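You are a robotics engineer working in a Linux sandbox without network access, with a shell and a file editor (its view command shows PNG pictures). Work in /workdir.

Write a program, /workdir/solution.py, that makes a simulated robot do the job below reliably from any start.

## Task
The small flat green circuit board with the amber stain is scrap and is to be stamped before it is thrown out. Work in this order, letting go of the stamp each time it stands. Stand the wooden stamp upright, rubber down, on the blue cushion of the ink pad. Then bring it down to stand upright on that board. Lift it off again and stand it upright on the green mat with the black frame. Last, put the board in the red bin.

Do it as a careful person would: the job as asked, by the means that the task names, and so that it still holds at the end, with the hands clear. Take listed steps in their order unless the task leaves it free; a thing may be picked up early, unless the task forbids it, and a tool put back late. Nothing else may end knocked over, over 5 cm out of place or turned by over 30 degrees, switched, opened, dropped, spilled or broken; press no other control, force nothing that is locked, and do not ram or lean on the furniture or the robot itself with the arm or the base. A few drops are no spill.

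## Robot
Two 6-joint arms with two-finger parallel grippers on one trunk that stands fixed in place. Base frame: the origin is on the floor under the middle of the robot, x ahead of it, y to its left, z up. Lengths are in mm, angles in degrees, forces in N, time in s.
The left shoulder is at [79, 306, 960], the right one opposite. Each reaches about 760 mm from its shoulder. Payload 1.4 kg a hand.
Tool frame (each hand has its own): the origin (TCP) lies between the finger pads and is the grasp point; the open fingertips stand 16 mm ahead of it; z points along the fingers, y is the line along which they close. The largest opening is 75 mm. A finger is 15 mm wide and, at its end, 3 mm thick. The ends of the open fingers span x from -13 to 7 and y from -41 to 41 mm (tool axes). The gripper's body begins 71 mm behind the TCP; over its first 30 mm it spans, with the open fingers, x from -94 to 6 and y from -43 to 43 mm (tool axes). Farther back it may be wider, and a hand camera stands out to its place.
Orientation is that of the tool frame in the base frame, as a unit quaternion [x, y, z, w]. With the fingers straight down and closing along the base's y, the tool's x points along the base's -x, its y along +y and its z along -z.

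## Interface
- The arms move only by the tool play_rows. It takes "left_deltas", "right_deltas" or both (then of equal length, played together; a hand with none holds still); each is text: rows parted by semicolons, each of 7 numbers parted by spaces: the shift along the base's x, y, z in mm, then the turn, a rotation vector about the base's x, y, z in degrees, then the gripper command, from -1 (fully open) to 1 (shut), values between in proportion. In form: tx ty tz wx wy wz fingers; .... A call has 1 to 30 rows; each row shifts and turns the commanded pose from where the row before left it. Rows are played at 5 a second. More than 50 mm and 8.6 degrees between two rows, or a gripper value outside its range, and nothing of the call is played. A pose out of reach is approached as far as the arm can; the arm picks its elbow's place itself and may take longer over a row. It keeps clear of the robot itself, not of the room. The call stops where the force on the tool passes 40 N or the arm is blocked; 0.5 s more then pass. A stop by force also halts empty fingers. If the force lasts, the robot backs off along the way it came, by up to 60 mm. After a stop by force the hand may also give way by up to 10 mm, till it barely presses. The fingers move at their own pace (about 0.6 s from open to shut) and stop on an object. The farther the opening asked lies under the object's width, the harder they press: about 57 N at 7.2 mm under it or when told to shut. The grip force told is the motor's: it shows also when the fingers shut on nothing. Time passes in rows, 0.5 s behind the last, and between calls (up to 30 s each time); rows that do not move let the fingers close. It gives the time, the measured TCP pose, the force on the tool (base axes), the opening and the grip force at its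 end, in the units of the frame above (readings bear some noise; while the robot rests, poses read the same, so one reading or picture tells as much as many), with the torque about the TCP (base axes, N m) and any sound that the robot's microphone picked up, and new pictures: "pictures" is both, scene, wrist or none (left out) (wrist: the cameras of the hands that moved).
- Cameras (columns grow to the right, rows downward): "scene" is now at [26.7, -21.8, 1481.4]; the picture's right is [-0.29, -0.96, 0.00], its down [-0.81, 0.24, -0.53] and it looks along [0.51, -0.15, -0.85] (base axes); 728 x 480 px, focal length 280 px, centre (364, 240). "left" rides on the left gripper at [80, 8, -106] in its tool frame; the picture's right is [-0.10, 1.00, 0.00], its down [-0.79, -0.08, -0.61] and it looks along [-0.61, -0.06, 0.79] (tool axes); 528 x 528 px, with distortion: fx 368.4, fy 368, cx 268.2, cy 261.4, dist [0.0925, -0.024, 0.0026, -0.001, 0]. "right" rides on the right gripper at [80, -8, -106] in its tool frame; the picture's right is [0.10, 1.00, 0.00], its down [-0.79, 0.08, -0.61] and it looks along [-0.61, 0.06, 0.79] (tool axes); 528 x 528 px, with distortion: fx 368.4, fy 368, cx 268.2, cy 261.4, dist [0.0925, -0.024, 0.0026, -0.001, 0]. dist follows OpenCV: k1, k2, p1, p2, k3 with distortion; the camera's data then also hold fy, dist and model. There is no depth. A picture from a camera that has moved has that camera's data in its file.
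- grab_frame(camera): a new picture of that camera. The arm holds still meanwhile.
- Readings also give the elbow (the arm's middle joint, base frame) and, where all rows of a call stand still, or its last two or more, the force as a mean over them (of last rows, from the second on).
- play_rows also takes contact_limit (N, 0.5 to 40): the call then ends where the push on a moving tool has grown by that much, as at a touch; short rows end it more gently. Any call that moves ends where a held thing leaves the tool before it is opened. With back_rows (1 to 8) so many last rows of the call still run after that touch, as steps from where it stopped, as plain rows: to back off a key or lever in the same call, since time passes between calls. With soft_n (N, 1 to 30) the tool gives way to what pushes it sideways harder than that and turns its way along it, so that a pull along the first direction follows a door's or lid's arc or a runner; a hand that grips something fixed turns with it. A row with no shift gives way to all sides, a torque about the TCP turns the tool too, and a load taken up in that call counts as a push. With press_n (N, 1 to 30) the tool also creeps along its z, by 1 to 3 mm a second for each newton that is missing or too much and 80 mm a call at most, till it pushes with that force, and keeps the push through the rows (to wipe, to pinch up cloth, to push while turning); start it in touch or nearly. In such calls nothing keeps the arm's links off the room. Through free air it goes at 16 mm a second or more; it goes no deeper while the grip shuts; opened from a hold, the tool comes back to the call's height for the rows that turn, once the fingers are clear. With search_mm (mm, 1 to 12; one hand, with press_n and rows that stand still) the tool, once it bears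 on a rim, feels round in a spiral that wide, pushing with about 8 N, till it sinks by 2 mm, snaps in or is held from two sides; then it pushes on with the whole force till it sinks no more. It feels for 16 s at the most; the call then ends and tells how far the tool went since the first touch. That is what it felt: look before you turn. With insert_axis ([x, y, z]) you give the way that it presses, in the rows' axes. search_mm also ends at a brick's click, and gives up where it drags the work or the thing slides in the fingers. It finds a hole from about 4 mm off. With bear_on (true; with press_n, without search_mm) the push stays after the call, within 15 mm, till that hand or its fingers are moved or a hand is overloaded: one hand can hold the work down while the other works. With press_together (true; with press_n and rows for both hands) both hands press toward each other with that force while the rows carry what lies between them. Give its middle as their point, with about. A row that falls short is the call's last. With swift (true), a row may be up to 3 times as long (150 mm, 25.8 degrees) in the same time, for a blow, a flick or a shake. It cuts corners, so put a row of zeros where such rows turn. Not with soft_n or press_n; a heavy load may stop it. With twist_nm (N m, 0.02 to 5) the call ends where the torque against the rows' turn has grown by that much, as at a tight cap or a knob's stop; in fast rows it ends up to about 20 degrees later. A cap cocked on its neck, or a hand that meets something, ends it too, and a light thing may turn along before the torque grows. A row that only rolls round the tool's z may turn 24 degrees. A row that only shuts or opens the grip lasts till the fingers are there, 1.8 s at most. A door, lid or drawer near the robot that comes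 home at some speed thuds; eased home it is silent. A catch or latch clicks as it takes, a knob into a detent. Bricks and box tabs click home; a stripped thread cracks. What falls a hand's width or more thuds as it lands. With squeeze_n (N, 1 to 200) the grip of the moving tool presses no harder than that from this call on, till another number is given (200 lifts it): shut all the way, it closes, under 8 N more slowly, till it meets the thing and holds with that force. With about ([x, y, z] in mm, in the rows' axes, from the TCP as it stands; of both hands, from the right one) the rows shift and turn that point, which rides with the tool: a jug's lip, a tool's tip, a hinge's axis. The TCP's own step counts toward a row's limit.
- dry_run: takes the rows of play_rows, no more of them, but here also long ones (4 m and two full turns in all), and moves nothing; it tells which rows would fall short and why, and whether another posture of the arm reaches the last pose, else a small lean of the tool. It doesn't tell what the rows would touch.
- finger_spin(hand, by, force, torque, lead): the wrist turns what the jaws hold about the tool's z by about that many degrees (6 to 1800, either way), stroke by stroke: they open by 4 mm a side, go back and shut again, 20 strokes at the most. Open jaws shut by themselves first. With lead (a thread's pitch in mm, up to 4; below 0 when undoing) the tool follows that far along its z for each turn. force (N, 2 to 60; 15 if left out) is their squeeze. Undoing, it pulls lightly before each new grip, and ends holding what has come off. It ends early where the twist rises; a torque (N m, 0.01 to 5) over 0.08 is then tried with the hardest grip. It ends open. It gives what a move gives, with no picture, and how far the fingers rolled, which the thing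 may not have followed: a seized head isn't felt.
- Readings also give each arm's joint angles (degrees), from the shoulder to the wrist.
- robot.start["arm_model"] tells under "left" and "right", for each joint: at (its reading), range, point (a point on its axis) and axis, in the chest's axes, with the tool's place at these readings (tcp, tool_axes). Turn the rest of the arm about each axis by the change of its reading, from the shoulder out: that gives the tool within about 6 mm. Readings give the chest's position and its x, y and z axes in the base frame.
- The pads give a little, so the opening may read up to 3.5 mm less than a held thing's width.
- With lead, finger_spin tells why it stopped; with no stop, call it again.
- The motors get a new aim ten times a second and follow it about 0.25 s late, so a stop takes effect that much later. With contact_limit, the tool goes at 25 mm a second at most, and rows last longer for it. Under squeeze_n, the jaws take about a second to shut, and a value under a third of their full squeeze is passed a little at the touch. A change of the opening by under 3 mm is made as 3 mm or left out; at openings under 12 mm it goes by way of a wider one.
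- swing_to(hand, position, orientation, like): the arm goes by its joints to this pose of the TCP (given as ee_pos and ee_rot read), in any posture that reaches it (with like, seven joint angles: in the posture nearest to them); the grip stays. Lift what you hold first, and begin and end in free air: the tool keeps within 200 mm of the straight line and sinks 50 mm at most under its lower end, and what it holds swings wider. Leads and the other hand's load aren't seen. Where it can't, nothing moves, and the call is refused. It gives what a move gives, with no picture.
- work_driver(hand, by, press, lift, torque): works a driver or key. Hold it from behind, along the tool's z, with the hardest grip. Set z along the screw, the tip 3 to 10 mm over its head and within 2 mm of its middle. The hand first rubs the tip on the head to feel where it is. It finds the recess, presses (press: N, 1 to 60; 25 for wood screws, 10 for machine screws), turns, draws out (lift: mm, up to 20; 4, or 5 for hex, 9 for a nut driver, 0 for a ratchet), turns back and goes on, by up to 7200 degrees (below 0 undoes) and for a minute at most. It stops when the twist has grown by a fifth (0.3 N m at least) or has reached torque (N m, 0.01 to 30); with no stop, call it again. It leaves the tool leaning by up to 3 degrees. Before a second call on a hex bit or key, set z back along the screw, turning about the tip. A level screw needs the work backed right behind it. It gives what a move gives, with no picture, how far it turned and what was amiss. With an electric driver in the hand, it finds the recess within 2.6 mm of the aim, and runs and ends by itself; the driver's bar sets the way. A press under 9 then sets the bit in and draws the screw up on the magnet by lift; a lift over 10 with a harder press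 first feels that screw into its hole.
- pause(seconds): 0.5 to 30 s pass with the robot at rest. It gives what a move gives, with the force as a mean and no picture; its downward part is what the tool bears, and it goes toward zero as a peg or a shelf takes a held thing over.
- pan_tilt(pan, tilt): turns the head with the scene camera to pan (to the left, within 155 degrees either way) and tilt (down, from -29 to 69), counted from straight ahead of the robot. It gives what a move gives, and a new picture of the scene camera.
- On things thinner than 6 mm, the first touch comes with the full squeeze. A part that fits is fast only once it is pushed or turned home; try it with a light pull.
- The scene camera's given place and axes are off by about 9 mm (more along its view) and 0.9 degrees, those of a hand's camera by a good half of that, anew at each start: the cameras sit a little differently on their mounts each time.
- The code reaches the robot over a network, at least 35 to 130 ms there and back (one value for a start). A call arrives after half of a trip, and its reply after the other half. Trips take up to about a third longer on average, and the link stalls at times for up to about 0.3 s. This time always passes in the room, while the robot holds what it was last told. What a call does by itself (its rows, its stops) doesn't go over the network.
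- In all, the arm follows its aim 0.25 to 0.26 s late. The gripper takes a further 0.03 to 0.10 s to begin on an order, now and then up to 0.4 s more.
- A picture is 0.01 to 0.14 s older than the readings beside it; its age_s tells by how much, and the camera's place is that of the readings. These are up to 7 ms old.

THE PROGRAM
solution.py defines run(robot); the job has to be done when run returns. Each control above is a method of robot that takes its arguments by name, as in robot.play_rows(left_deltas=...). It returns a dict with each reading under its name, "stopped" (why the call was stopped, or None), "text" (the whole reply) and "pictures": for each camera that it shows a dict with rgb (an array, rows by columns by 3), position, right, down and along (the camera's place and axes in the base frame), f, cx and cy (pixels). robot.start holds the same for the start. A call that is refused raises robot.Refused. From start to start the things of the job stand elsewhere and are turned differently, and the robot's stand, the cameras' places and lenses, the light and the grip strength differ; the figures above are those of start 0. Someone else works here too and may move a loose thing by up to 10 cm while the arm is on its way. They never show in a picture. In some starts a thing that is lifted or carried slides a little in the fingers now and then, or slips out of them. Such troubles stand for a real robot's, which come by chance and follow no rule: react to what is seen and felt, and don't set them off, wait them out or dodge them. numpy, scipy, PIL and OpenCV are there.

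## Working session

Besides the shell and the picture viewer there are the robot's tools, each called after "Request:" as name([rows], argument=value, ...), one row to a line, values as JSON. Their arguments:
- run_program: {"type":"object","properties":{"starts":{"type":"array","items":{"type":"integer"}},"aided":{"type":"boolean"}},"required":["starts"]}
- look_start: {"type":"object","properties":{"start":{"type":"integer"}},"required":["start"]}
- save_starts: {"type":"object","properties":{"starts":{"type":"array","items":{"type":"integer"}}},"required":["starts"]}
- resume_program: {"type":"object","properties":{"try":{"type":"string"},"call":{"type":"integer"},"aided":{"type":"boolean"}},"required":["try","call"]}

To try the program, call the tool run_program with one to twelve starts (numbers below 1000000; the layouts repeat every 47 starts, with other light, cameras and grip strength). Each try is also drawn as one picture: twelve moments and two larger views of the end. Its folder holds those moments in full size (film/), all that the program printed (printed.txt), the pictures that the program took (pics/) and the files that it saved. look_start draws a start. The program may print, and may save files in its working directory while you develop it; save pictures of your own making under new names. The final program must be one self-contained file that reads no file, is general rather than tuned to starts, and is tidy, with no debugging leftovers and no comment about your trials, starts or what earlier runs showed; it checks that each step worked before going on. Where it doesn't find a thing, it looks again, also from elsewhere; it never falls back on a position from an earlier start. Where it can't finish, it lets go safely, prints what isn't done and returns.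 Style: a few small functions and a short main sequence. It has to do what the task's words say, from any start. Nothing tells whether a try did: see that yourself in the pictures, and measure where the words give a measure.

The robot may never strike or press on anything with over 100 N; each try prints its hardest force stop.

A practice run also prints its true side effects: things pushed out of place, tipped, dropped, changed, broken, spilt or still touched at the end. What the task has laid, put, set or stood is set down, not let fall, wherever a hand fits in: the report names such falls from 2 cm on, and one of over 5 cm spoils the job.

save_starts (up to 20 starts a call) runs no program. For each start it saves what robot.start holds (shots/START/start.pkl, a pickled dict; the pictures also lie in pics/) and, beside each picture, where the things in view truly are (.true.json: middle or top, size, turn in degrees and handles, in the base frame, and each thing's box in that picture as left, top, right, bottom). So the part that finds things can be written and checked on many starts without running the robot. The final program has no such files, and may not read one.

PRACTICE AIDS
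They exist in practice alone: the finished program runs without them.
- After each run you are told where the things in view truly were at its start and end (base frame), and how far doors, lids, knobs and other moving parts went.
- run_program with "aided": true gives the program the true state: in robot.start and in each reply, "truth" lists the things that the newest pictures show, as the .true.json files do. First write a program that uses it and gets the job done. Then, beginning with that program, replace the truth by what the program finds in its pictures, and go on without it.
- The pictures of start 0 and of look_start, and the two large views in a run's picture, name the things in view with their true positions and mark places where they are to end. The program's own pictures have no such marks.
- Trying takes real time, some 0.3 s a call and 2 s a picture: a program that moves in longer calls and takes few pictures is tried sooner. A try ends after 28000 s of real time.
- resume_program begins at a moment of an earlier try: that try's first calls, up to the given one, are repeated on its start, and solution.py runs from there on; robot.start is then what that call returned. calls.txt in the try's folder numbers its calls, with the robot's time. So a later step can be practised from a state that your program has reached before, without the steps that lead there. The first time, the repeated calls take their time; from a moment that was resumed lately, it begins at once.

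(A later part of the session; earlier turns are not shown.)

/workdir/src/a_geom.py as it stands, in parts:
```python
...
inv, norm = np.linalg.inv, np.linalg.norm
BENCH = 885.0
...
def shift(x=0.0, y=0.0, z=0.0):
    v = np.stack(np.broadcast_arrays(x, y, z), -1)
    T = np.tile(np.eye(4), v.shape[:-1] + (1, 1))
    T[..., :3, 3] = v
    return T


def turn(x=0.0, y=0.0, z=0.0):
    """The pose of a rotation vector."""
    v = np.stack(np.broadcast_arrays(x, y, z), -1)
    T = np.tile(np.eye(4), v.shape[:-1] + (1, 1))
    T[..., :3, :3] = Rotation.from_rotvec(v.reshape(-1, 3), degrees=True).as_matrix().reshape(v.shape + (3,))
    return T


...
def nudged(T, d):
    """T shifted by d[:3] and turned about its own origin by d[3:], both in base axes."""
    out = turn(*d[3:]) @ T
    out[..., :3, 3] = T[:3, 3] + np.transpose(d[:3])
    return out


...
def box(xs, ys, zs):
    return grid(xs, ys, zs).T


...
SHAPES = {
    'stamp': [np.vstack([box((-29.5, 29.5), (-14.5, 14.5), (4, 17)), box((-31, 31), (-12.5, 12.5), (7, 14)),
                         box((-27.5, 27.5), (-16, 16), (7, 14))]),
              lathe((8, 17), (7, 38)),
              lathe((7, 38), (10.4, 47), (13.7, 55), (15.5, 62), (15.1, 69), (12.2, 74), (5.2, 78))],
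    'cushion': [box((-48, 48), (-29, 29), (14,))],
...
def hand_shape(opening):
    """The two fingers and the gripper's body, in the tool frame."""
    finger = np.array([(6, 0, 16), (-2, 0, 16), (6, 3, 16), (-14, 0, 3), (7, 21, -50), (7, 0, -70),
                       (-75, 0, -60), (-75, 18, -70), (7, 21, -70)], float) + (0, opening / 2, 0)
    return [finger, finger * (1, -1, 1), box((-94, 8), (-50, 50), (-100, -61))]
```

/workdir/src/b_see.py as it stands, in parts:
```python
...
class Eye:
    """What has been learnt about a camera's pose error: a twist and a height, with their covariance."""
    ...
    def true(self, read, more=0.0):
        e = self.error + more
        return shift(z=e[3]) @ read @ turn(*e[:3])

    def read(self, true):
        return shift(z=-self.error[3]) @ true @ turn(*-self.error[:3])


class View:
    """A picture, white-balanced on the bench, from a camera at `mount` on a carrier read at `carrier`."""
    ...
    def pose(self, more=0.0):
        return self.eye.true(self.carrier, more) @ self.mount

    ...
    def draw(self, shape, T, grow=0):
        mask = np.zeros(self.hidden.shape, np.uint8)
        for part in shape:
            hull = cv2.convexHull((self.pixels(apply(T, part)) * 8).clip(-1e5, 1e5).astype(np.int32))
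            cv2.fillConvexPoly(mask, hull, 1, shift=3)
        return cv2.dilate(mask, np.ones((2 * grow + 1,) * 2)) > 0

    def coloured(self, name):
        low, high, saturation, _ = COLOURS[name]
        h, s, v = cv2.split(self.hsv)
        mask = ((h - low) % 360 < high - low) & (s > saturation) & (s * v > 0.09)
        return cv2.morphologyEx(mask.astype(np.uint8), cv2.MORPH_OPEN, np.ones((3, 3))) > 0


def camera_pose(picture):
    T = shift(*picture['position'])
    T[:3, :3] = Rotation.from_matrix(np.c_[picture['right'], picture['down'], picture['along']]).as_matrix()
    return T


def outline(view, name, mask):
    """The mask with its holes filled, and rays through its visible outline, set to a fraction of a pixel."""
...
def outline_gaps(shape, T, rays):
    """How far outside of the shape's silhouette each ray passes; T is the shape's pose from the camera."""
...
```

```bash
cd /workdir; cat ex0.py; cat cal.py; cat mont.py
```

```text
import pickle, time, os
import numpy as np
from scipy.spatial.transform import Rotation as Rot
np.set_printoptions(precision=1,suppress=True,linewidth=200)
DOWN=np.diag([-1.,1,-1])
def rx(a): return Rot.from_euler('x',a,degrees=True).as_matrix()
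def rz(a): return Rot.from_euler('z',a,degrees=True).as_matrix()
def ry(a): return Rot.from_euler('y',a,degrees=True).as_matrix()
def aim(az,tilt,roll=0): return rz(az)@ry(-tilt)@DOWN@rz(roll)
SIDE={'left':1,'right':-1}
LO=np.array([-140,-88,16,-88,-88,-118]);HI=np.array([140,118,175,88,88,118])
def fk(h,q):
    P=q[1]+q[2]+q[3]
    W=np.array([20,0,0])+ry(q[1])@[0,0,264]+ry(q[1]+q[2])@[-60,0,245]+ry(P)@[0,0,74]
    R=rz(q[0])@ry(P)@rx(q[4])@rz(q[5])
    return np.array([60,300*SIDE[h],960])+rz(q[0])@W+R@[44,0,166.2],R
def ik(h,p,R):
    W=p-R@[44,0,166.2]-[60,300*SIDE[h],960]
    yaw=np.degrees(np.arctan2(W[1],W[0]))
    M=rz(-yaw)@R
    P=np.degrees(np.arctan2(M[0,2],M[2,2]));q4=np.degrees(np.arcsin(np.clip(-M[1,2],-1,1)));q5=np.degrees(np.arctan2(M[1,0],M[1,1]))
    P=(P+45)%360-45
    r=np.hypot(W[0],W[1])-20-74*np.sin(np.radians(P));z=W[2]-74*np.cos(np.radians(P))
    c=(r*r+z*z-264**2-252.24**2)/(2*264*252.24)
    if abs(c)>1: return None
    b=np.arccos(c)
    q1=np.degrees(np.arctan2(r,z)-np.arctan2(252.24*np.sin(b),264+252.24*c));q2=np.degrees(b)+13.76
    return np.array([yaw,q1,q2,P-q1-q2,q4,q5])
def margin(q): return -99 if q is None else min((q-LO).min(),(HI-q).min())
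LOG=[]
class Arm:
    def __init__(s,robot,h):
        s.r=robot;s.h=h;s.last=robot.start;s.g=-1 if robot.start[h+'_grip_width']>70 else 1;s.sync()
    def meas(s): return np.array(s.last[s.h+'_ee_pos']),Rot.from_quat(s.last[s.h+'_ee_rot']).as_matrix()
    def sync(s): s.p,s.R=s.meas()
    def rows(s,poses,p=None,R=None):
        p=s.p if p is None else p;R=s.R if R is None else R;out=[]
        for pp,RR in poses:
            out.append(' '.join('%.3f'%v for v in [*(pp-p),*np.degrees(Rot.from_matrix(RR@R.T).as_rotvec()),s.g]));p,R=pp,RR
        return out
    def play(s,poses,hold=0,tag='',quiet=False,**kw):
        poses=poses+[poses[-1]]*hold
        for k in range(0,len(poses),30):
            ch=poses[k:k+30]
            r=s.r.play_rows(**{s.h+'_deltas':';'.join(s.rows(ch))},**kw)
            s.p,s.R=ch[-1];s.last=r
            ex=[x for x in r['text'].split('\n') if not x.startswith(('left_','right_','chest','head','t:','truth','left joints','right joints','stopped in'))]
            if r['stopped'] or 'out of reach' in r['text']: break
        m=s.meas()
        if not quiet or ex: print(tag,s.h[0],'t',r['t'],'cmd',s.p,'err',m[0]-s.p,np.degrees(Rot.from_matrix(m[1]@s.R.T).as_rotvec()),'F',r[s.h+'_force'],'w',r[s.h+'_grip_width'],(r['stopped'] or '')[:60],ex or '')
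        LOG.append((tag,s.h,s.p,s.R,r))
        if r['stopped'] or 'out of reach' in r['text']: s.sync()
        return r
    def move(s,p,R=None,g=None,step=40,**kw):
        p=np.array(p,float);R=s.R if R is None else R
        s.g=s.g if g is None else g
        d=p-s.p;w=Rot.from_matrix(R@s.R.T).as_rotvec()
        n=int(max(1,np.ceil(np.linalg.norm(d)/step),np.ceil(np.degrees(np.linalg.norm(w))/7*40/step)))
        return s.play([(s.p+d*k/n,Rot.from_rotvec(w*k/n).as_matrix()@s.R) for k in range(1,n+1)],**kw)
    def jmove(s,p,R,g=None,**kw):
        s.g=s.g if g is None else g
        a,b=ik(s.h,s.p,s.R),ik(s.h,np.array(p,float),R)
        if margin(b)<0: print('NOIK',kw.get('tag'),p,b);return
        for n in range(1,200):
            ps=[fk(s.h,a+(b-a)*k/n) for k in range(n+1)]
            if all(np.linalg.norm(u[0]-v[0])<45 and np.degrees(Rot.from_matrix(u[1]@v[1].T).magnitude())<8 for u,v in zip(ps,ps[1:])): break
        return s.play(ps[1:],**kw)
def save():
    pickle.dump(LOG,open('log.pkl','wb'))
def truths(r): return {t['name']+('_top' if 'top' in t else ''):t for t in r['truth']}
def begin(robot):
    L,R=Arm(robot,'left'),Arm(robot,'right')
    LOG.append(('start','',0,0,robot.start))
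    for a in (L,R):
        if a.p[2]<1000: a.move([a.p[0],a.p[1],1000],aim(0,5),quiet=True)
        a.jmove([200,SIDE[a.h]*520,1080],aim(SIDE[a.h]*55,30),quiet=True)
    r=robot.pan_tilt(pan=0,tilt=55);LOG.append(('head','',0,0,r))
    return L,R,truths(r)
def show(r,n):
    t=truths(r).get(n);print('   ',n,t and (t.get('centre'),t['yaw'],t.get('tilt'),t.get('foot_top_z')))
B='freshly soldered board'
from ex0 import *
import cv2,sys
from scipy.optimize import least_squares
from scipy.ndimage import map_coordinates
np.set_printoptions(precision=1,suppress=True,linewidth=200)
def camof(p): return np.array(p['position']),Rot.from_matrix(np.array([p['right'],p['down'],p['along']]).T).as_matrix()
def proj(p,c,R,X):
    Y=(X-c)@R
    K=np.array([[p['f'],0,p['cx']],[0,p.get('fy',p['f']),p['cy']],[0,0,1]])
    return cv2.projectPoints(np.ascontiguousarray(Y),np.zeros(3),np.zeros(3),K,np.array(p.get('dist',np.zeros(5)),float))[0][:,0]
def rect(c,yaw,a,b,z,step=4):
    P=[];N=[]
    for n,l,h in (((1,0),b,a),((-1,0),b,a),((0,1),a,b),((0,-1),a,b)):
        n=np.array([*n,0.]);t=np.array([-n[1],n[0],0])
        for s in np.arange(-l/2+3,l/2-2,step): P.append(n*h/2+t*s);N.append(n)
    return np.array(P)@rz(yaw).T+[c[0],c[1],z],np.array(N)@rz(yaw).T
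def feat(rgb):
    f=cv2.GaussianBlur(rgb.astype(np.float32),(0,0),0.8)
    return {'blue':f[...,2]-f[...,0],'green':f[...,1]-f[...,0],'red':f[...,0]-f[...,1]}
def gmask(L,h):
    ims=np.array([l[4]['pictures'][h]['rgb'] for l in L if h in l[4].get('pictures',{})])
    m=np.percentile(ims.max(3),85,axis=0)<120
    return cv2.dilate(m.astype(np.uint8),np.ones((9,9)))>0
def truecam(p,T,gm):
    c0,R0=camof(p);F=feat(p['rgb'])
    M=[('blue',*rect(T['ink pad_top']['top'],T['ink pad_top']['yaw'],96,58,899)),('green',*rect(T['freshly soldered board']['centre'],T['freshly soldered board']['yaw'],160,100,889)),('green',*rect(T['cleaning jig']['centre'],90,240,180,887))]
    x=np.zeros(6)
    cam=lambda x:(c0+x[:3],Rot.from_rotvec(np.radians(x[3:])).as_matrix()@R0)
    for rad in (45,30,15,6,3):
        c,R=cam(x);PP=[];UU=[];NN=[]
        for k,P,N in M:
            Y=(P-c)@R;ok=(Y[:,2]>40)&(np.hypot(Y[:,0],Y[:,1])<1.3*Y[:,2])
            if not ok.any(): continue
            P,N=P[ok],N[ok]
            u=proj(p,c,R,P);t=proj(p,c,R,P+np.cross(N,[0,0,1]))-u;n=np.c_[-t[:,1],t[:,0]];n/=np.linalg.norm(n,axis=1)[:,None]
            n*=np.sign(((proj(p,c,R,P+N)-u)*n).sum(1))[:,None]
            s=np.arange(-rad-1,rad+1.01,.25);g=u[:,None]+n[:,None]*s[None,:,None]
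            v=map_coordinates(F[k],[g[...,1],g[...,0]],order=1,cval=np.nan);v[map_coordinates(gm.astype(float),[g[...,1],g[...,0]],order=0)>0]=np.nan
            d=np.nan_to_num(v[:,:-8]-v[:,8:]);j=d.argmax(1);ok=(d.max(1)>10)&(j>0)&(j<d.shape[1]-1)
            PP.append(P[ok]);UU.append((u+n*s[j+4][:,None])[ok]);NN.append(n[ok])
        if not PP: return
        P,U,N=map(np.vstack,(PP,UU,NN))
        if len(P)<30: return
        f=lambda x:np.r_[((proj(p,*cam(x),P)-U)*N).sum(1),x[:3]/20,x[3:]/10]
        o=least_squares(f,x,loss='cauchy',f_scale=max(.7,rad/8));x=o.x
    sd=np.sqrt(np.diag(np.linalg.inv(o.jac.T@o.jac)))
    return x,cam(x),len(P),np.median(abs(o.fun)),sd
if __name__=='__main__':
  for d in sys.argv[1:]:
    L=pickle.load(open(d+'/log.pkl','rb'));T={}
    for l in L: T.update(truths(l[4]))
    G={h:gmask(L,h) for h in SIDE};out=[]
    print(d)
    for i,(tag,h,_,_,r) in enumerate(L):
        if tag=='head':
            o=truecam(r['pictures']['scene'],T,np.zeros((480,728),bool));print('scene',o[0],o[3],o[4])
        if h and h in r.get('pictures',{}):
            p=r['pictures'][h];o=truecam(p,T,G[h])
            if o is None or o[3]>.6 or o[4][3:].max()>.5: continue
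            x,(c,R),n,res,sd=o;c0,R0=camof(p);E=R@R0.T
            tp=np.array(r[h+'_ee_pos']);Rt=Rot.from_quat(r[h+'_ee_rot']).as_matrix()
            dt=c+E@(tp-c0)-tp;q=ik(h,tp,Rt)
            out.append((i,h,q,dt,x[3:],c,R,sd))
            print(h[0],tag[:3],q.round().astype(int),'dTCP',dt,'rot(arm)',rz(-q[0])@x[3:],'tool',Rt.T@x[3:],n,'%.1f %.2f'%(res,sd[3:].max()))
    pickle.dump(out,open(d+'/cams.pkl','wb'))
import sys,cv2,numpy as np
# mont.py out cols scale files...
out,cols,sc=sys.argv[1],int(sys.argv[2]),float(sys.argv[3])
ims=[]
for f in sys.argv[4:]:
    im=cv2.imread(f)
    if 'scene' not in f and im.shape[0]==528: im=im[::-1,::-1].copy()
    im=cv2.resize(im,None,fx=sc,fy=sc,interpolation=cv2.INTER_AREA if sc<1 else cv2.INTER_CUBIC)
    cv2.putText(im,f.split('/')[-1][:-4],(4,16),0,0.5,(0,255,255),1);ims.append(im)
H=max(i.shape[0] for i in ims);W=max(i.shape[1] for i in ims)
ims=[cv2.copyMakeBorder(i,0,H-i.shape[0],0,W-i.shape[1],0) for i in ims]
while len(ims)%cols: ims.append(ims[0]*0)
cv2.imwrite(out,np.vstack([np.hstack(ims[k:k+cols]) for k in range(0,len(ims),cols)]))
```

View /workdir/start0/pics/000_scene.png

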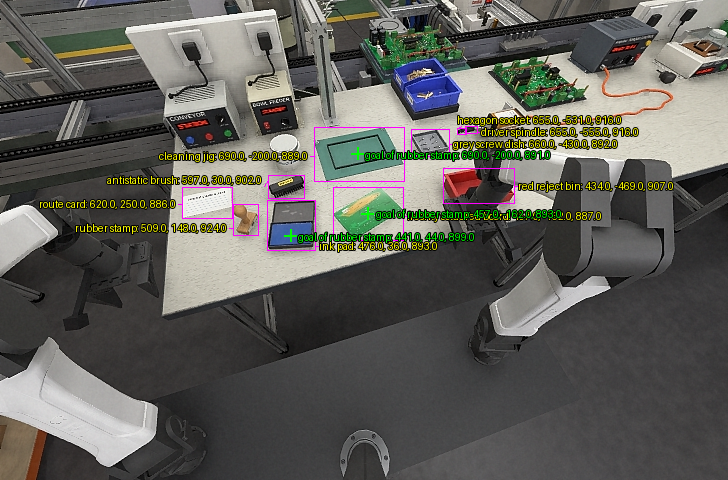

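```bash
cd /workdir; cat e3.py e4.py e5.py; cat tab.py; cat shots/0/pics/000_scene.true.json | head -c 3000; ls runs/007_start1 runs/007_start1/pics
```

```text
def run(robot):
    L,R=Arm(robot,'left'),Arm(robot,'right')
    LOG.append(('start','',0,0,robot.start))
    for a in (L,R):
        if a.p[2]<1000: a.move([a.p[0],a.p[1],1000],aim(0,5),quiet=True)
        a.jmove([200,SIDE[a.h]*520,1080],aim(SIDE[a.h]*55,30),quiet=True)
    r=robot.pan_tilt(pan=0,tilt=52);LOG.append(('head','',0,0,r))
    T=truths(r)
    st=np.array(T['rubber stamp']['handles'][0]);pad=np.array(T['ink pad_top']['top']);b=np.array(T['freshly soldered board']['centre']);m=np.array(T['cleaning jig']['centre']);bn=np.array(T['red reject bin']['centre'])
    for a,ts in ((L,[('stamp',st),('pad',pad),('board',b),('mat',m)]),(R,[('bin',bn),('board',b),('pad',pad),('mat',m)])):
        for nm,t in ts:
            n=0
            for az,tilt,h in ((0,10,120),(-45,15,120),(45,15,120),(0,35,120),(30,45,120),(-30,45,120),(0,55,120),(0,70,130)):
                base=np.array([60,300*SIDE[a.h]])
                az0=np.degrees(np.arctan2(*(t[:2]-base)[::-1]))
                RR=aim(az0+az,tilt)
                p=np.array([t[0],t[1],885+h])-rz(az0+az)@[20+tilt*2,0,0]
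                if margin(ik(a.h,p,RR))<3 or (tilt>60 and nm!='mat') or (nm=='stamp' and n>2): continue
                n+=1
                a.jmove(p,RR,pictures='wrist',hold=1,tag=nm,quiet=True)
        a.jmove([200,SIDE[a.h]*520,1080],aim(SIDE[a.h]*55,30),quiet=True)
    save()
def run(robot):
    L,R,T=begin(robot)
    b=np.array(T[B]['centre'],float);yaw=(T[B]['yaw']+90)%180-90
    az=30+yaw/2;tilt=20
    RR=aim(az,tilt);tip=RR@[-3,0,16]
    R.jmove(b+[0,0,60]-tip,RR,pictures='wrist')
    R.move(b+[0,0,20]-tip,hold=2)
    R.move(b+[0,0,-20]-tip,step=4,contact_limit=6,tag='touch',pictures='wrist')
    R.move(R.p,hold=2,tag='stay')
    for i in range(4): r=R.move(R.p-[0,0,3],hold=2,tag='press')
    # pure turn
    c=R.p+tip
    r=R.play([(c-rz(-yaw/2*k/6)@tip,rz(-yaw/2*k/6)@RR) for k in range(1,7)],hold=1,pictures='both',tag='turn');show(r,B)
    RR=R.R;tip=RR@[-3,0,16]
    d=np.array([335-b[0],20,0])
    r=R.play([(c+d*k/16-rz(-yaw/2*k/16)@tip,rz(-yaw/2*k/16)@RR) for k in range(1,17)],hold=1,pictures='both',tag='drag');show(r,B)
    r=R.move(R.p+[0,0,60],pictures='both');show(r,B)
    R.jmove([270,-30,960],aim(10,60,-90),pictures='both',hold=1)
    r=R.move([262,-40,915],aim(10,68,-90),pictures='both',hold=1);show(r,B)
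    save()
def run(robot):
    L,R,T=begin(robot)
    for rate,dist,press in ((0.3,90,8),(0.5,-90,8),(0.7,90,8),(1.0,-70,8),(0.5,90,4),(0.5,-90,16)):
        b=np.array(T[B]['centre'],float);yaw=T[B]['yaw']
        turn=rate*dist
        RR=aim(30-turn/2,25);tip=RR@[-3,0,16]
        R.jmove(b+[0,0,40]-tip,RR,quiet=True)
        R.move(b+[0,0,15]-tip,quiet=True)
        R.move(b+[0,0,-20]-tip,step=4,contact_limit=5,tag='touch',quiet=True)
        R.move(R.p-[0,0,press],hold=1,quiet=True)
        c=R.p+tip;d=np.array([dist*.5,dist*.85,0]);n=12
        r=R.play([(c+d*k/n-rz(turn*k/n)@tip,rz(turn*k/n)@RR) for k in range(1,n+1)],hold=1,tag='drag')
        r=R.move(R.p+[0,0,50],pictures='wrist',quiet=True);T=truths(r)
        print('RES rate',rate,'press',press,'asked',turn,d,'got',(T[B]['yaw']-yaw+90)%180-90,np.array(T[B]['centre'])-b)
    T=truths(LOG[1][4])
    for a,nm,h,back in ((R,'red reject bin',150,60),(L,'rubber stamp',85,30)):
      t=np.array(T[nm]['centre']);base=np.array([60,300*SIDE[a.h]]);az0=np.degrees(np.arctan2(*(t[:2]-base)[::-1]))
      for az,tilt,hh,bk in ((0,0,h,0),(-60,10,h,back),(60,10,h,back),(0,45,h,back+100),(-35,45,h-20,back+100),(35,45,h-20,back+100)):
        a.jmove(np.array([t[0],t[1],885+hh])-rz(az0+az)@[bk,0,0],aim(az0+az,tilt),pictures='wrist',hold=1,tag=nm,quiet=True)
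    for g in (0,0.5,1): L.move(L.p,g=g,hold=4,pictures='wrist',tag='fing')
    save()
import pickle,json,numpy as np
for i in range(60):
    s=pickle.load(open(f'shots/{i}/start.pkl','rb'))
    T=json.load(open(f'shots/{i}/pics/000_scene.true.json'))['things']
    d={}
    for t in T:
        n=t['name']+('_top' if 'top' in t else '')
        d[n]=t
    def f(n):
        if n not in d: return '   --   '
        t=d[n]; c=t.get('centre',t.get('top'))
        return f"({c[0]:.0f},{c[1]:.0f},{c[2]:.0f} y{t['yaw']:.0f})"
    print(i,'S',f('rubber stamp'),'P',f('ink pad_top'),'B',f('freshly soldered board'),'M',f('cleaning jig'),'R',f('red reject bin'),'L',np.round(s['left_ee_pos']).astype(int),'R',np.round(s['right_ee_pos']).astype(int),s['head pan, tilt'])
{"time_s": 0.0, "things": [{"name": "rubber stamp", "centre": [509.0, 148.0, 924.0], "size": [62.0, 32.0, 78.0], "yaw": -29.0, "tilt": 0, "foot_top_z": [885.0, 963.0], "handles": [[509.0, 148.0, 946.0]], "box": [233, 204, 258, 235]}, {"name": "ink pad", "top": [441.0, 44.0, 899.0], "size": [96.0, 58.0], "yaw": -103.0}, {"name": "freshly soldered board", "centre": [457.0, -162.0, 887.0], "size": [160.0, 100.0, 5.0], "yaw": 110.0, "tilt": 0, "foot_top_z": [885.0, 890.0], "box": [333, 187, 403, 240]}, {"name": "cleaning jig", "centre": [690.0, -200.0, 889.0], "size": [240.0, 180.0, 8.0], "yaw": -90.0, "tilt": 0, "foot_top_z": [885.0, 894.0], "box": [314, 127, 404, 181]}, {"name": "red reject bin", "centre": [434.0, -469.0, 907.0], "size": [163.0, 106.0, 44.0], "yaw": 87.0, "tilt": 0, "foot_top_z": [885.0, 929.0], "box": [443, 168, 514, 203]}, {"name": "route card", "centre": [620.0, 250.0, 886.0], "size": [127.0, 76.0, 2.0], "yaw": -90.0, "tilt": 0, "foot_top_z": [885.0, 887.0], "box": [182, 187, 232, 218]}, {"name": "grey screw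 dish", "centre": [660.0, -430.0, 892.0], "size": [90.0, 90.0, 15.0], "yaw": -90.0, "tilt": 0, "foot_top_z": [885.0, 900.0], "box": [411, 129, 449, 156]}, {"name": "ink pad", "centre": [476.0, 36.0, 893.0], "size": [110.0, 144.0, 16.0], "yaw": -103.0, "tilt": 0, "foot_top_z": [885.0, 901.0], "box": [267, 200, 315, 250]}, {"name": "hexagon socket", "centre": [655.0, -531.0, 916.0], "moves": "turns", "axis": [0.0, 1.0, 0.0], "pivot": [655.0, -530.0, 916.0], "now": 0.0, "shut_open": [0.0, 360.0], "box": [457, 128, 466, 134]}, {"name": "driver spindle", "centre": [655.0, -555.0, 916.0], "moves": "slides", "axis": [0.0, -1.0, 0.0], "now": -0.0, "shut_open": [0.0, 8.0], "box": [465, 126, 477, 133]}, {"name": "antistatic brush", "centre": [597.0, 30.0, 902.0], "size": [95.0, 30.0, 34.0], "yaw": -80.0, "tilt": 0, "foot_top_z": [885.0, 919.0], "box": [268, 175, 304, 198]}]}runs/007_start1:
calls.txt
cams.pkl
film
film.png
log.pkl
pics
printed.txt
solution.py

runs/007_start1/pics:
000_left.json
000_left.png
000_right.json
000_right.png
000_scene.json
000_scene.png
003_scene.json
003_scene.png
004_left.json
004_left.png
005_left.json
005_left.png
006_left.json
006_left.png
008_left.json
008_left.png
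009_left.json
009_left.png
010_left.json
010_left.png
012_left.json
012_left.png
013_left.json
013_left.png
014_left.json
014_left.png
016_left.json
016_left.png
017_left.json
017_left.png
018_left.json
018_left.png
020_left.json
020_left.png
021_left.json
021_left.png
022_left.json
022_left.png
024_left.json
024_left.png
027_right.json
027_right.png
028_right.json
028_right.png
029_right.json
029_right.png
031_right.json
031_right.png
032_right.json
032_right.png
033_right.json
033_right.png
035_right.json
035_right.png
036_right.json
036_right.png
037_right.json
037_right.png
039_right.json
039_right.png
040_right.json
040_right.png
041_right.json
041_right.png
043_right.json
043_right.png
044_right.json
044_right.png
045_right.json
045_right.png
047_right.json
047_right.png
048_right.json
048_right.png
049_right.json
049_right.png
```

```bash
cd /workdir; P=runs/007_start1/pics; python mont.py v/a.png 3 0.9 $P/004_left.png $P/008_left.png $P/010_left.png $P/028_right.png $P/035_right.png $P/048_right.png; cat shapefit.py | head -60
```

```text
import sys,pickle,json
src=open('src/a_geom.py').read()+open('src/b_see.py').read();exec(src)
np.set_printoptions(precision=1,suppress=True,linewidth=200)
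NM={'stamp':'rubber stamp','bin':'red reject bin'}
def data(name):
    out=[]
    for d in ('005_start1','007_start1','007_start21','007_start24','009_start10','009_start29'):
        L=pickle.load(open(f'runs/{d}/log.pkl','rb'))
        for tag,h,_,_,r in L:
            if not h or h not in r.get('pictures',{}): continue
            t=[t for t in r['truth'] if t['name']==NM[name] and 'centre' in t]
            if not t: continue
            t=t[0];p=r['pictures'][h];tool=shift(*r[h+'_ee_pos']);tool[:3,:3]=Rotation.from_quat(r[h+'_ee_rot']).as_matrix()
            v=View(p,Eye(3,6),tool,inv(tool)@camera_pose(p));v.hidden|=v.draw(hand_shape(r[h+'_grip_width']),tool,14)
            m=v.draw(SHAPES[name],on_bench(*t['centre'][:2],t['yaw']),45)&v.coloured(name)
            if m.sum()<2500 or (m&v.hidden).sum()>.1*m.sum(): continue
            n,lab,st,_=cv2.connectedComponentsWithStats(m.astype(np.uint8));m=lab==1+st[1:,4].argmax()
            f,rays=outline(v,name,m)
            T,c,_=fit(v,SHAPES[name],rays,on_bench(*t['centre'][:2],t['yaw']),np.array([20,20,10,3,3,5.]))
            out.append((v,rays,T,f,t))
    return out
def stamp(p):
    a,b,z0,z1,ch,r0,r1,zn,*r=p
    return [np.vstack([box((-31,31),(-16+a,16-a),(z0+ch,z1-ch)),box((-31+a,31-a),(-16,16),(z0+ch,z1-ch)),box((-31+b,31-b),(-16+b,16-b),(z0,z1))]),lathe((r0,17),(r1,zn)),lathe((r1,zn),*zip(r,(47,55,62,69,74,78)))]
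def binn(p):
    x0,x1,w,hf,xs,lw,xl,th=p
    return [np.vstack([box((x0,x1),(-w,w),(0,)),box((x0,),(-w,w),(hf,)),box((xs,x1),(-w,w),(44,))]),box((xs,x1+xl),(-lw,lw),(44-th,44))]
for name,f,p in (('stamp',stamp,[3,3,3,18,2,9,7.5,35,12.5,15,16,14.5,10.5,3]),('bin',binn,[-75,75,47,28,-15,53,10,2])):
    D=data(name);p=np.array(p,float);print(name,len(D))
    D=D[:22]
    def res(x):
        sh=f(x[:len(p)]);o=[(x[:len(p)]-p)/8]
        for k,(v,rays,T,m,t) in enumerate(D):
            d=x[len(p)+6*k:][:6];TT=nudged(T,d);o+= [outline_gaps(sh,inv(v.pose())@TT,rays)*368,step(on_bench(*t['centre'][:2],t['yaw']),TT)/[10,10,7,3,3,3]]
        return np.concatenate(o)
    o=least_squares(res,np.r_[p,np.zeros(6*len(D))],loss='soft_l1',f_scale=.7,max_nfev=25)
    print(o.x[:len(p)],np.median(abs(o.fun)))
    ims=[]
    for k,(v,rays,T,m,t) in enumerate(D[::3][:4]):
        im=(v.rgb.clip(0,1)*255).astype(np.uint8)[...,::-1].copy();TT=nudged(T,o.x[len(p)+18*k:][:6])
        for mm,c in ((v.draw(f(o.x[:len(p)]),TT),(255,0,0)),(v.draw(hand_shape(75),v.carrier),(0,255,255))):
            cv2.drawContours(im,cv2.findContours(mm.astype(np.uint8),cv2.RETR_LIST,1)[0],-1,c,1)
        ims.append(im[::-1,::-1])
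    cv2.imwrite(f'v/{name}.png',np.hstack(ims))
cv2.imwrite('v/a.png',np.vstack([cv2.imread('v/stamp.png'),cv2.imread('v/bin.png')]))
```

View /workdir/v/a.png

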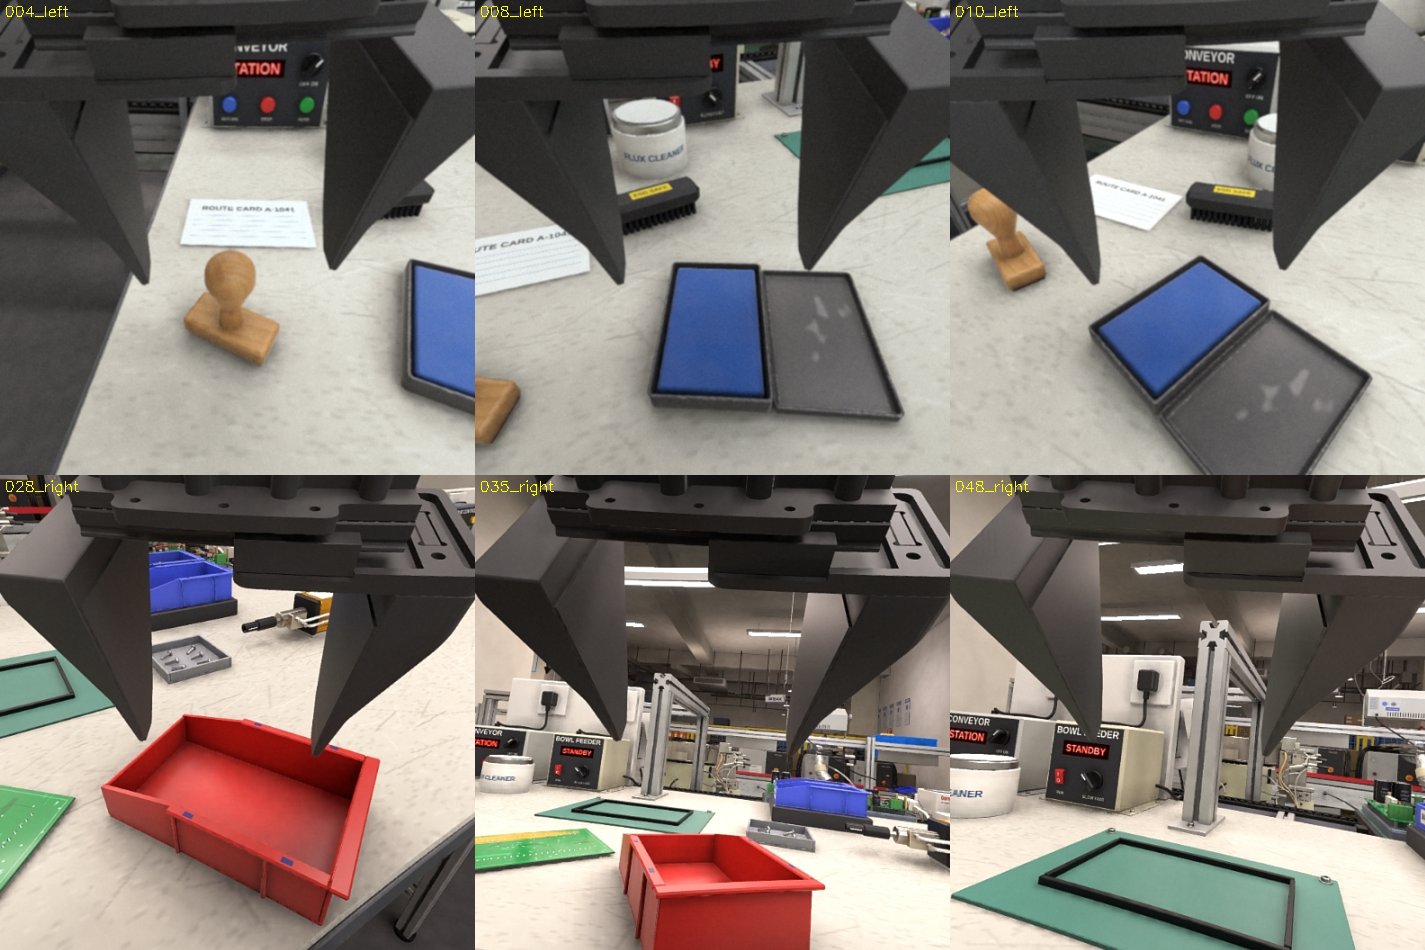

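```bash
cd /workdir; cat > sizefit.py <<'EOF'
import sys,pickle,json,time
exec(open('src/a_geom.py').read()+open('src/b_see.py').read())
from scipy.sparse import lil_matrix
np.set_printoptions(precision=2,suppress=True,linewidth=200)
NM={'mat':'cleaning jig','board':'freshly soldered board','cushion':'ink pad','bin':'red reject bin'}
def tpose(T,k):
    t=[t for t in T if t['name']==NM[k] and ('top' in t)==(k=='cushion')]
    if not t: return None
    t=t[0];return shift(*t.get('top',t.get('centre'))[:2],BENCH)@turn(z=t['yaw'])@shift(x=-3.5*(k=='bin'))
def collect(v,T,g):
    o={}
    for k in NM:
        P=tpose(T,k)
        if P is None or (inv(v.pose())@P)[2,3]<60: continue
        m=v.draw(SHAPES[k],P,g)&v.coloured(k)
        if m.sum()<300: continue
        n,lab,st,_=cv2.connectedComponentsWithStats(m.astype(np.uint8));m=lab==1+st[1:,4].argmax()
        full=v.draw(SHAPES[k],P).sum()
        f,rays=outline(v,k,m)
        if rays is None or not .8<f.sum()/max(full,1)<1.4 or (f&v.hidden).sum()>.2*f.sum(): continue
        o[k]=(P,rays)
    return o
def shapes(p):
    return {'cushion':[box((-p[0],p[0]),(-p[1],p[1]),(14,))],'board':[box((-p[2],p[2]),(-p[3],p[3]),(0,p[4]))],'mat':[box((-p[5],p[5]),(-p[6],p[6]),(0,p[7]))],'bin':SHAPES['bin']}
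def solve(D,label):
    p0=np.array([48,29,80,50,1.6,120,90,3,0,0,0,0.])
    cams=[]
    def one(p,d,v,o):
        sh=shapes(p);C=inv(nudged(v.pose(),d))
        return np.concatenate([outline_gaps(sh[k],C@P,rays)*v.K[0,0]-p[8+list(NM).index(k)]*BIAS for k,(P,rays) in o.items()]+[d/[10,10,10,3,3,3]])
    for v,o in D:
        x=np.zeros(6)
        for fs in (10,2,.7): x=least_squares(lambda d:one(p0,d,v,o),x,loss='cauchy',f_scale=fs,max_nfev=20).x
        cams.append(x)
    ns=[len(one(p0,cams[0],v,o)) for v,o in D]
    S=lil_matrix((sum(ns)+12,12+6*len(D)));S[:,:12]=1;r=0
    for k,n in enumerate(ns): S[r:r+n,12+6*k:18+6*k]=1;r+=n
    f=lambda x:np.concatenate([one(x[:12],x[12+6*k:18+6*k],v,o) for k,(v,o) in enumerate(D)]+[(x[:12]-p0)/10])
    o=least_squares(f,np.r_[p0,np.ravel(cams)],jac_sparsity=S,loss='cauchy',f_scale=.7,max_nfev=30,x_scale='jac')
    c=o.x[12:].reshape(-1,6)
    print(label,len(D),o.x[:12],np.median(abs(o.fun)),'\n  cam mean',c.mean(0),'sd',c.std(0))
D=[]
for i in range(40):
    s=pickle.load(open(f'shots/{i}/start.pkl','rb'));T=json.load(open(f'shots/{i}/pics/000_scene.true.json'))['things']
    v=View(s['pictures']['scene'],Eye(.6,7));o=collect(v,T,12)
    if len(o)>=3: D.append((v,o))
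H=[]
for d in ('007_start1','007_start21','007_start24'):
    L=pickle.load(open(f'runs/{d}/log.pkl','rb'))
    for tag,h,_,_,r in L:
        if not h or h not in r.get('pictures',{}): continue
        p=r['pictures'][h];tool=shift(*r[h+'_ee_pos']);tool[:3,:3]=Rotation.from_quat(r[h+'_ee_rot']).as_matrix()
        v=View(p,Eye(3,6),tool,inv(tool)@camera_pose(p));v.hidden|=v.draw(hand_shape(r[h+'_grip_width']),tool,14)
        o=collect(v,r['truth'],40)
        if len(o)>=2: H.append((v,o))
for BIAS in (0,1):
    solve(D,'scene');solve(H[:40],'hand')
EOF
time python sizefit.py
```

```text
scene 39 [ 49.98  31.35  78.62  48.56   5.43 118.72  86.71   6.23   0.     0.     0.     0.  ] 0.19479715489158755 
  cam mean [-4.18  6.09 -4.04 -0.52 -0.33 -0.44] sd [ 8.21  9.07 10.77  0.8   0.58  0.61]
hand 40 [ 48.04  29.22  79.79  49.7    2.06 119.68  89.32   2.29   0.     0.     0.     0.  ] 0.37606333283999 
  cam mean [-3.21 -1.07 -3.42 -0.41 -0.92 -0.2 ] sd [7.03 5.58 5.58 1.37 1.2  1.48]
scene 39 [ 49.02  30.35  79.34  49.29   6.01 119.5   87.79   6.54  -0.33  -0.36   0.41  -0.22] 0.1789580710385321 
  cam mean [-3.94  6.02 -4.25 -0.52 -0.33 -0.44] sd [ 8.19  9.07 10.71  0.8   0.58  0.61]
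hand 40 [ 47.91  29.11  79.96  49.92   2.49 119.98  89.98   2.66  -0.43  -0.53   0.17  -0.25] 0.3660971640680143 
  cam mean [-3.15 -1.07 -3.4  -0.41 -0.92 -0.21] sd [6.94 5.55 5.56 1.36 1.2  1.48]
real	1m27.429s
user	1m38.713s
sys	0m1.392s
```

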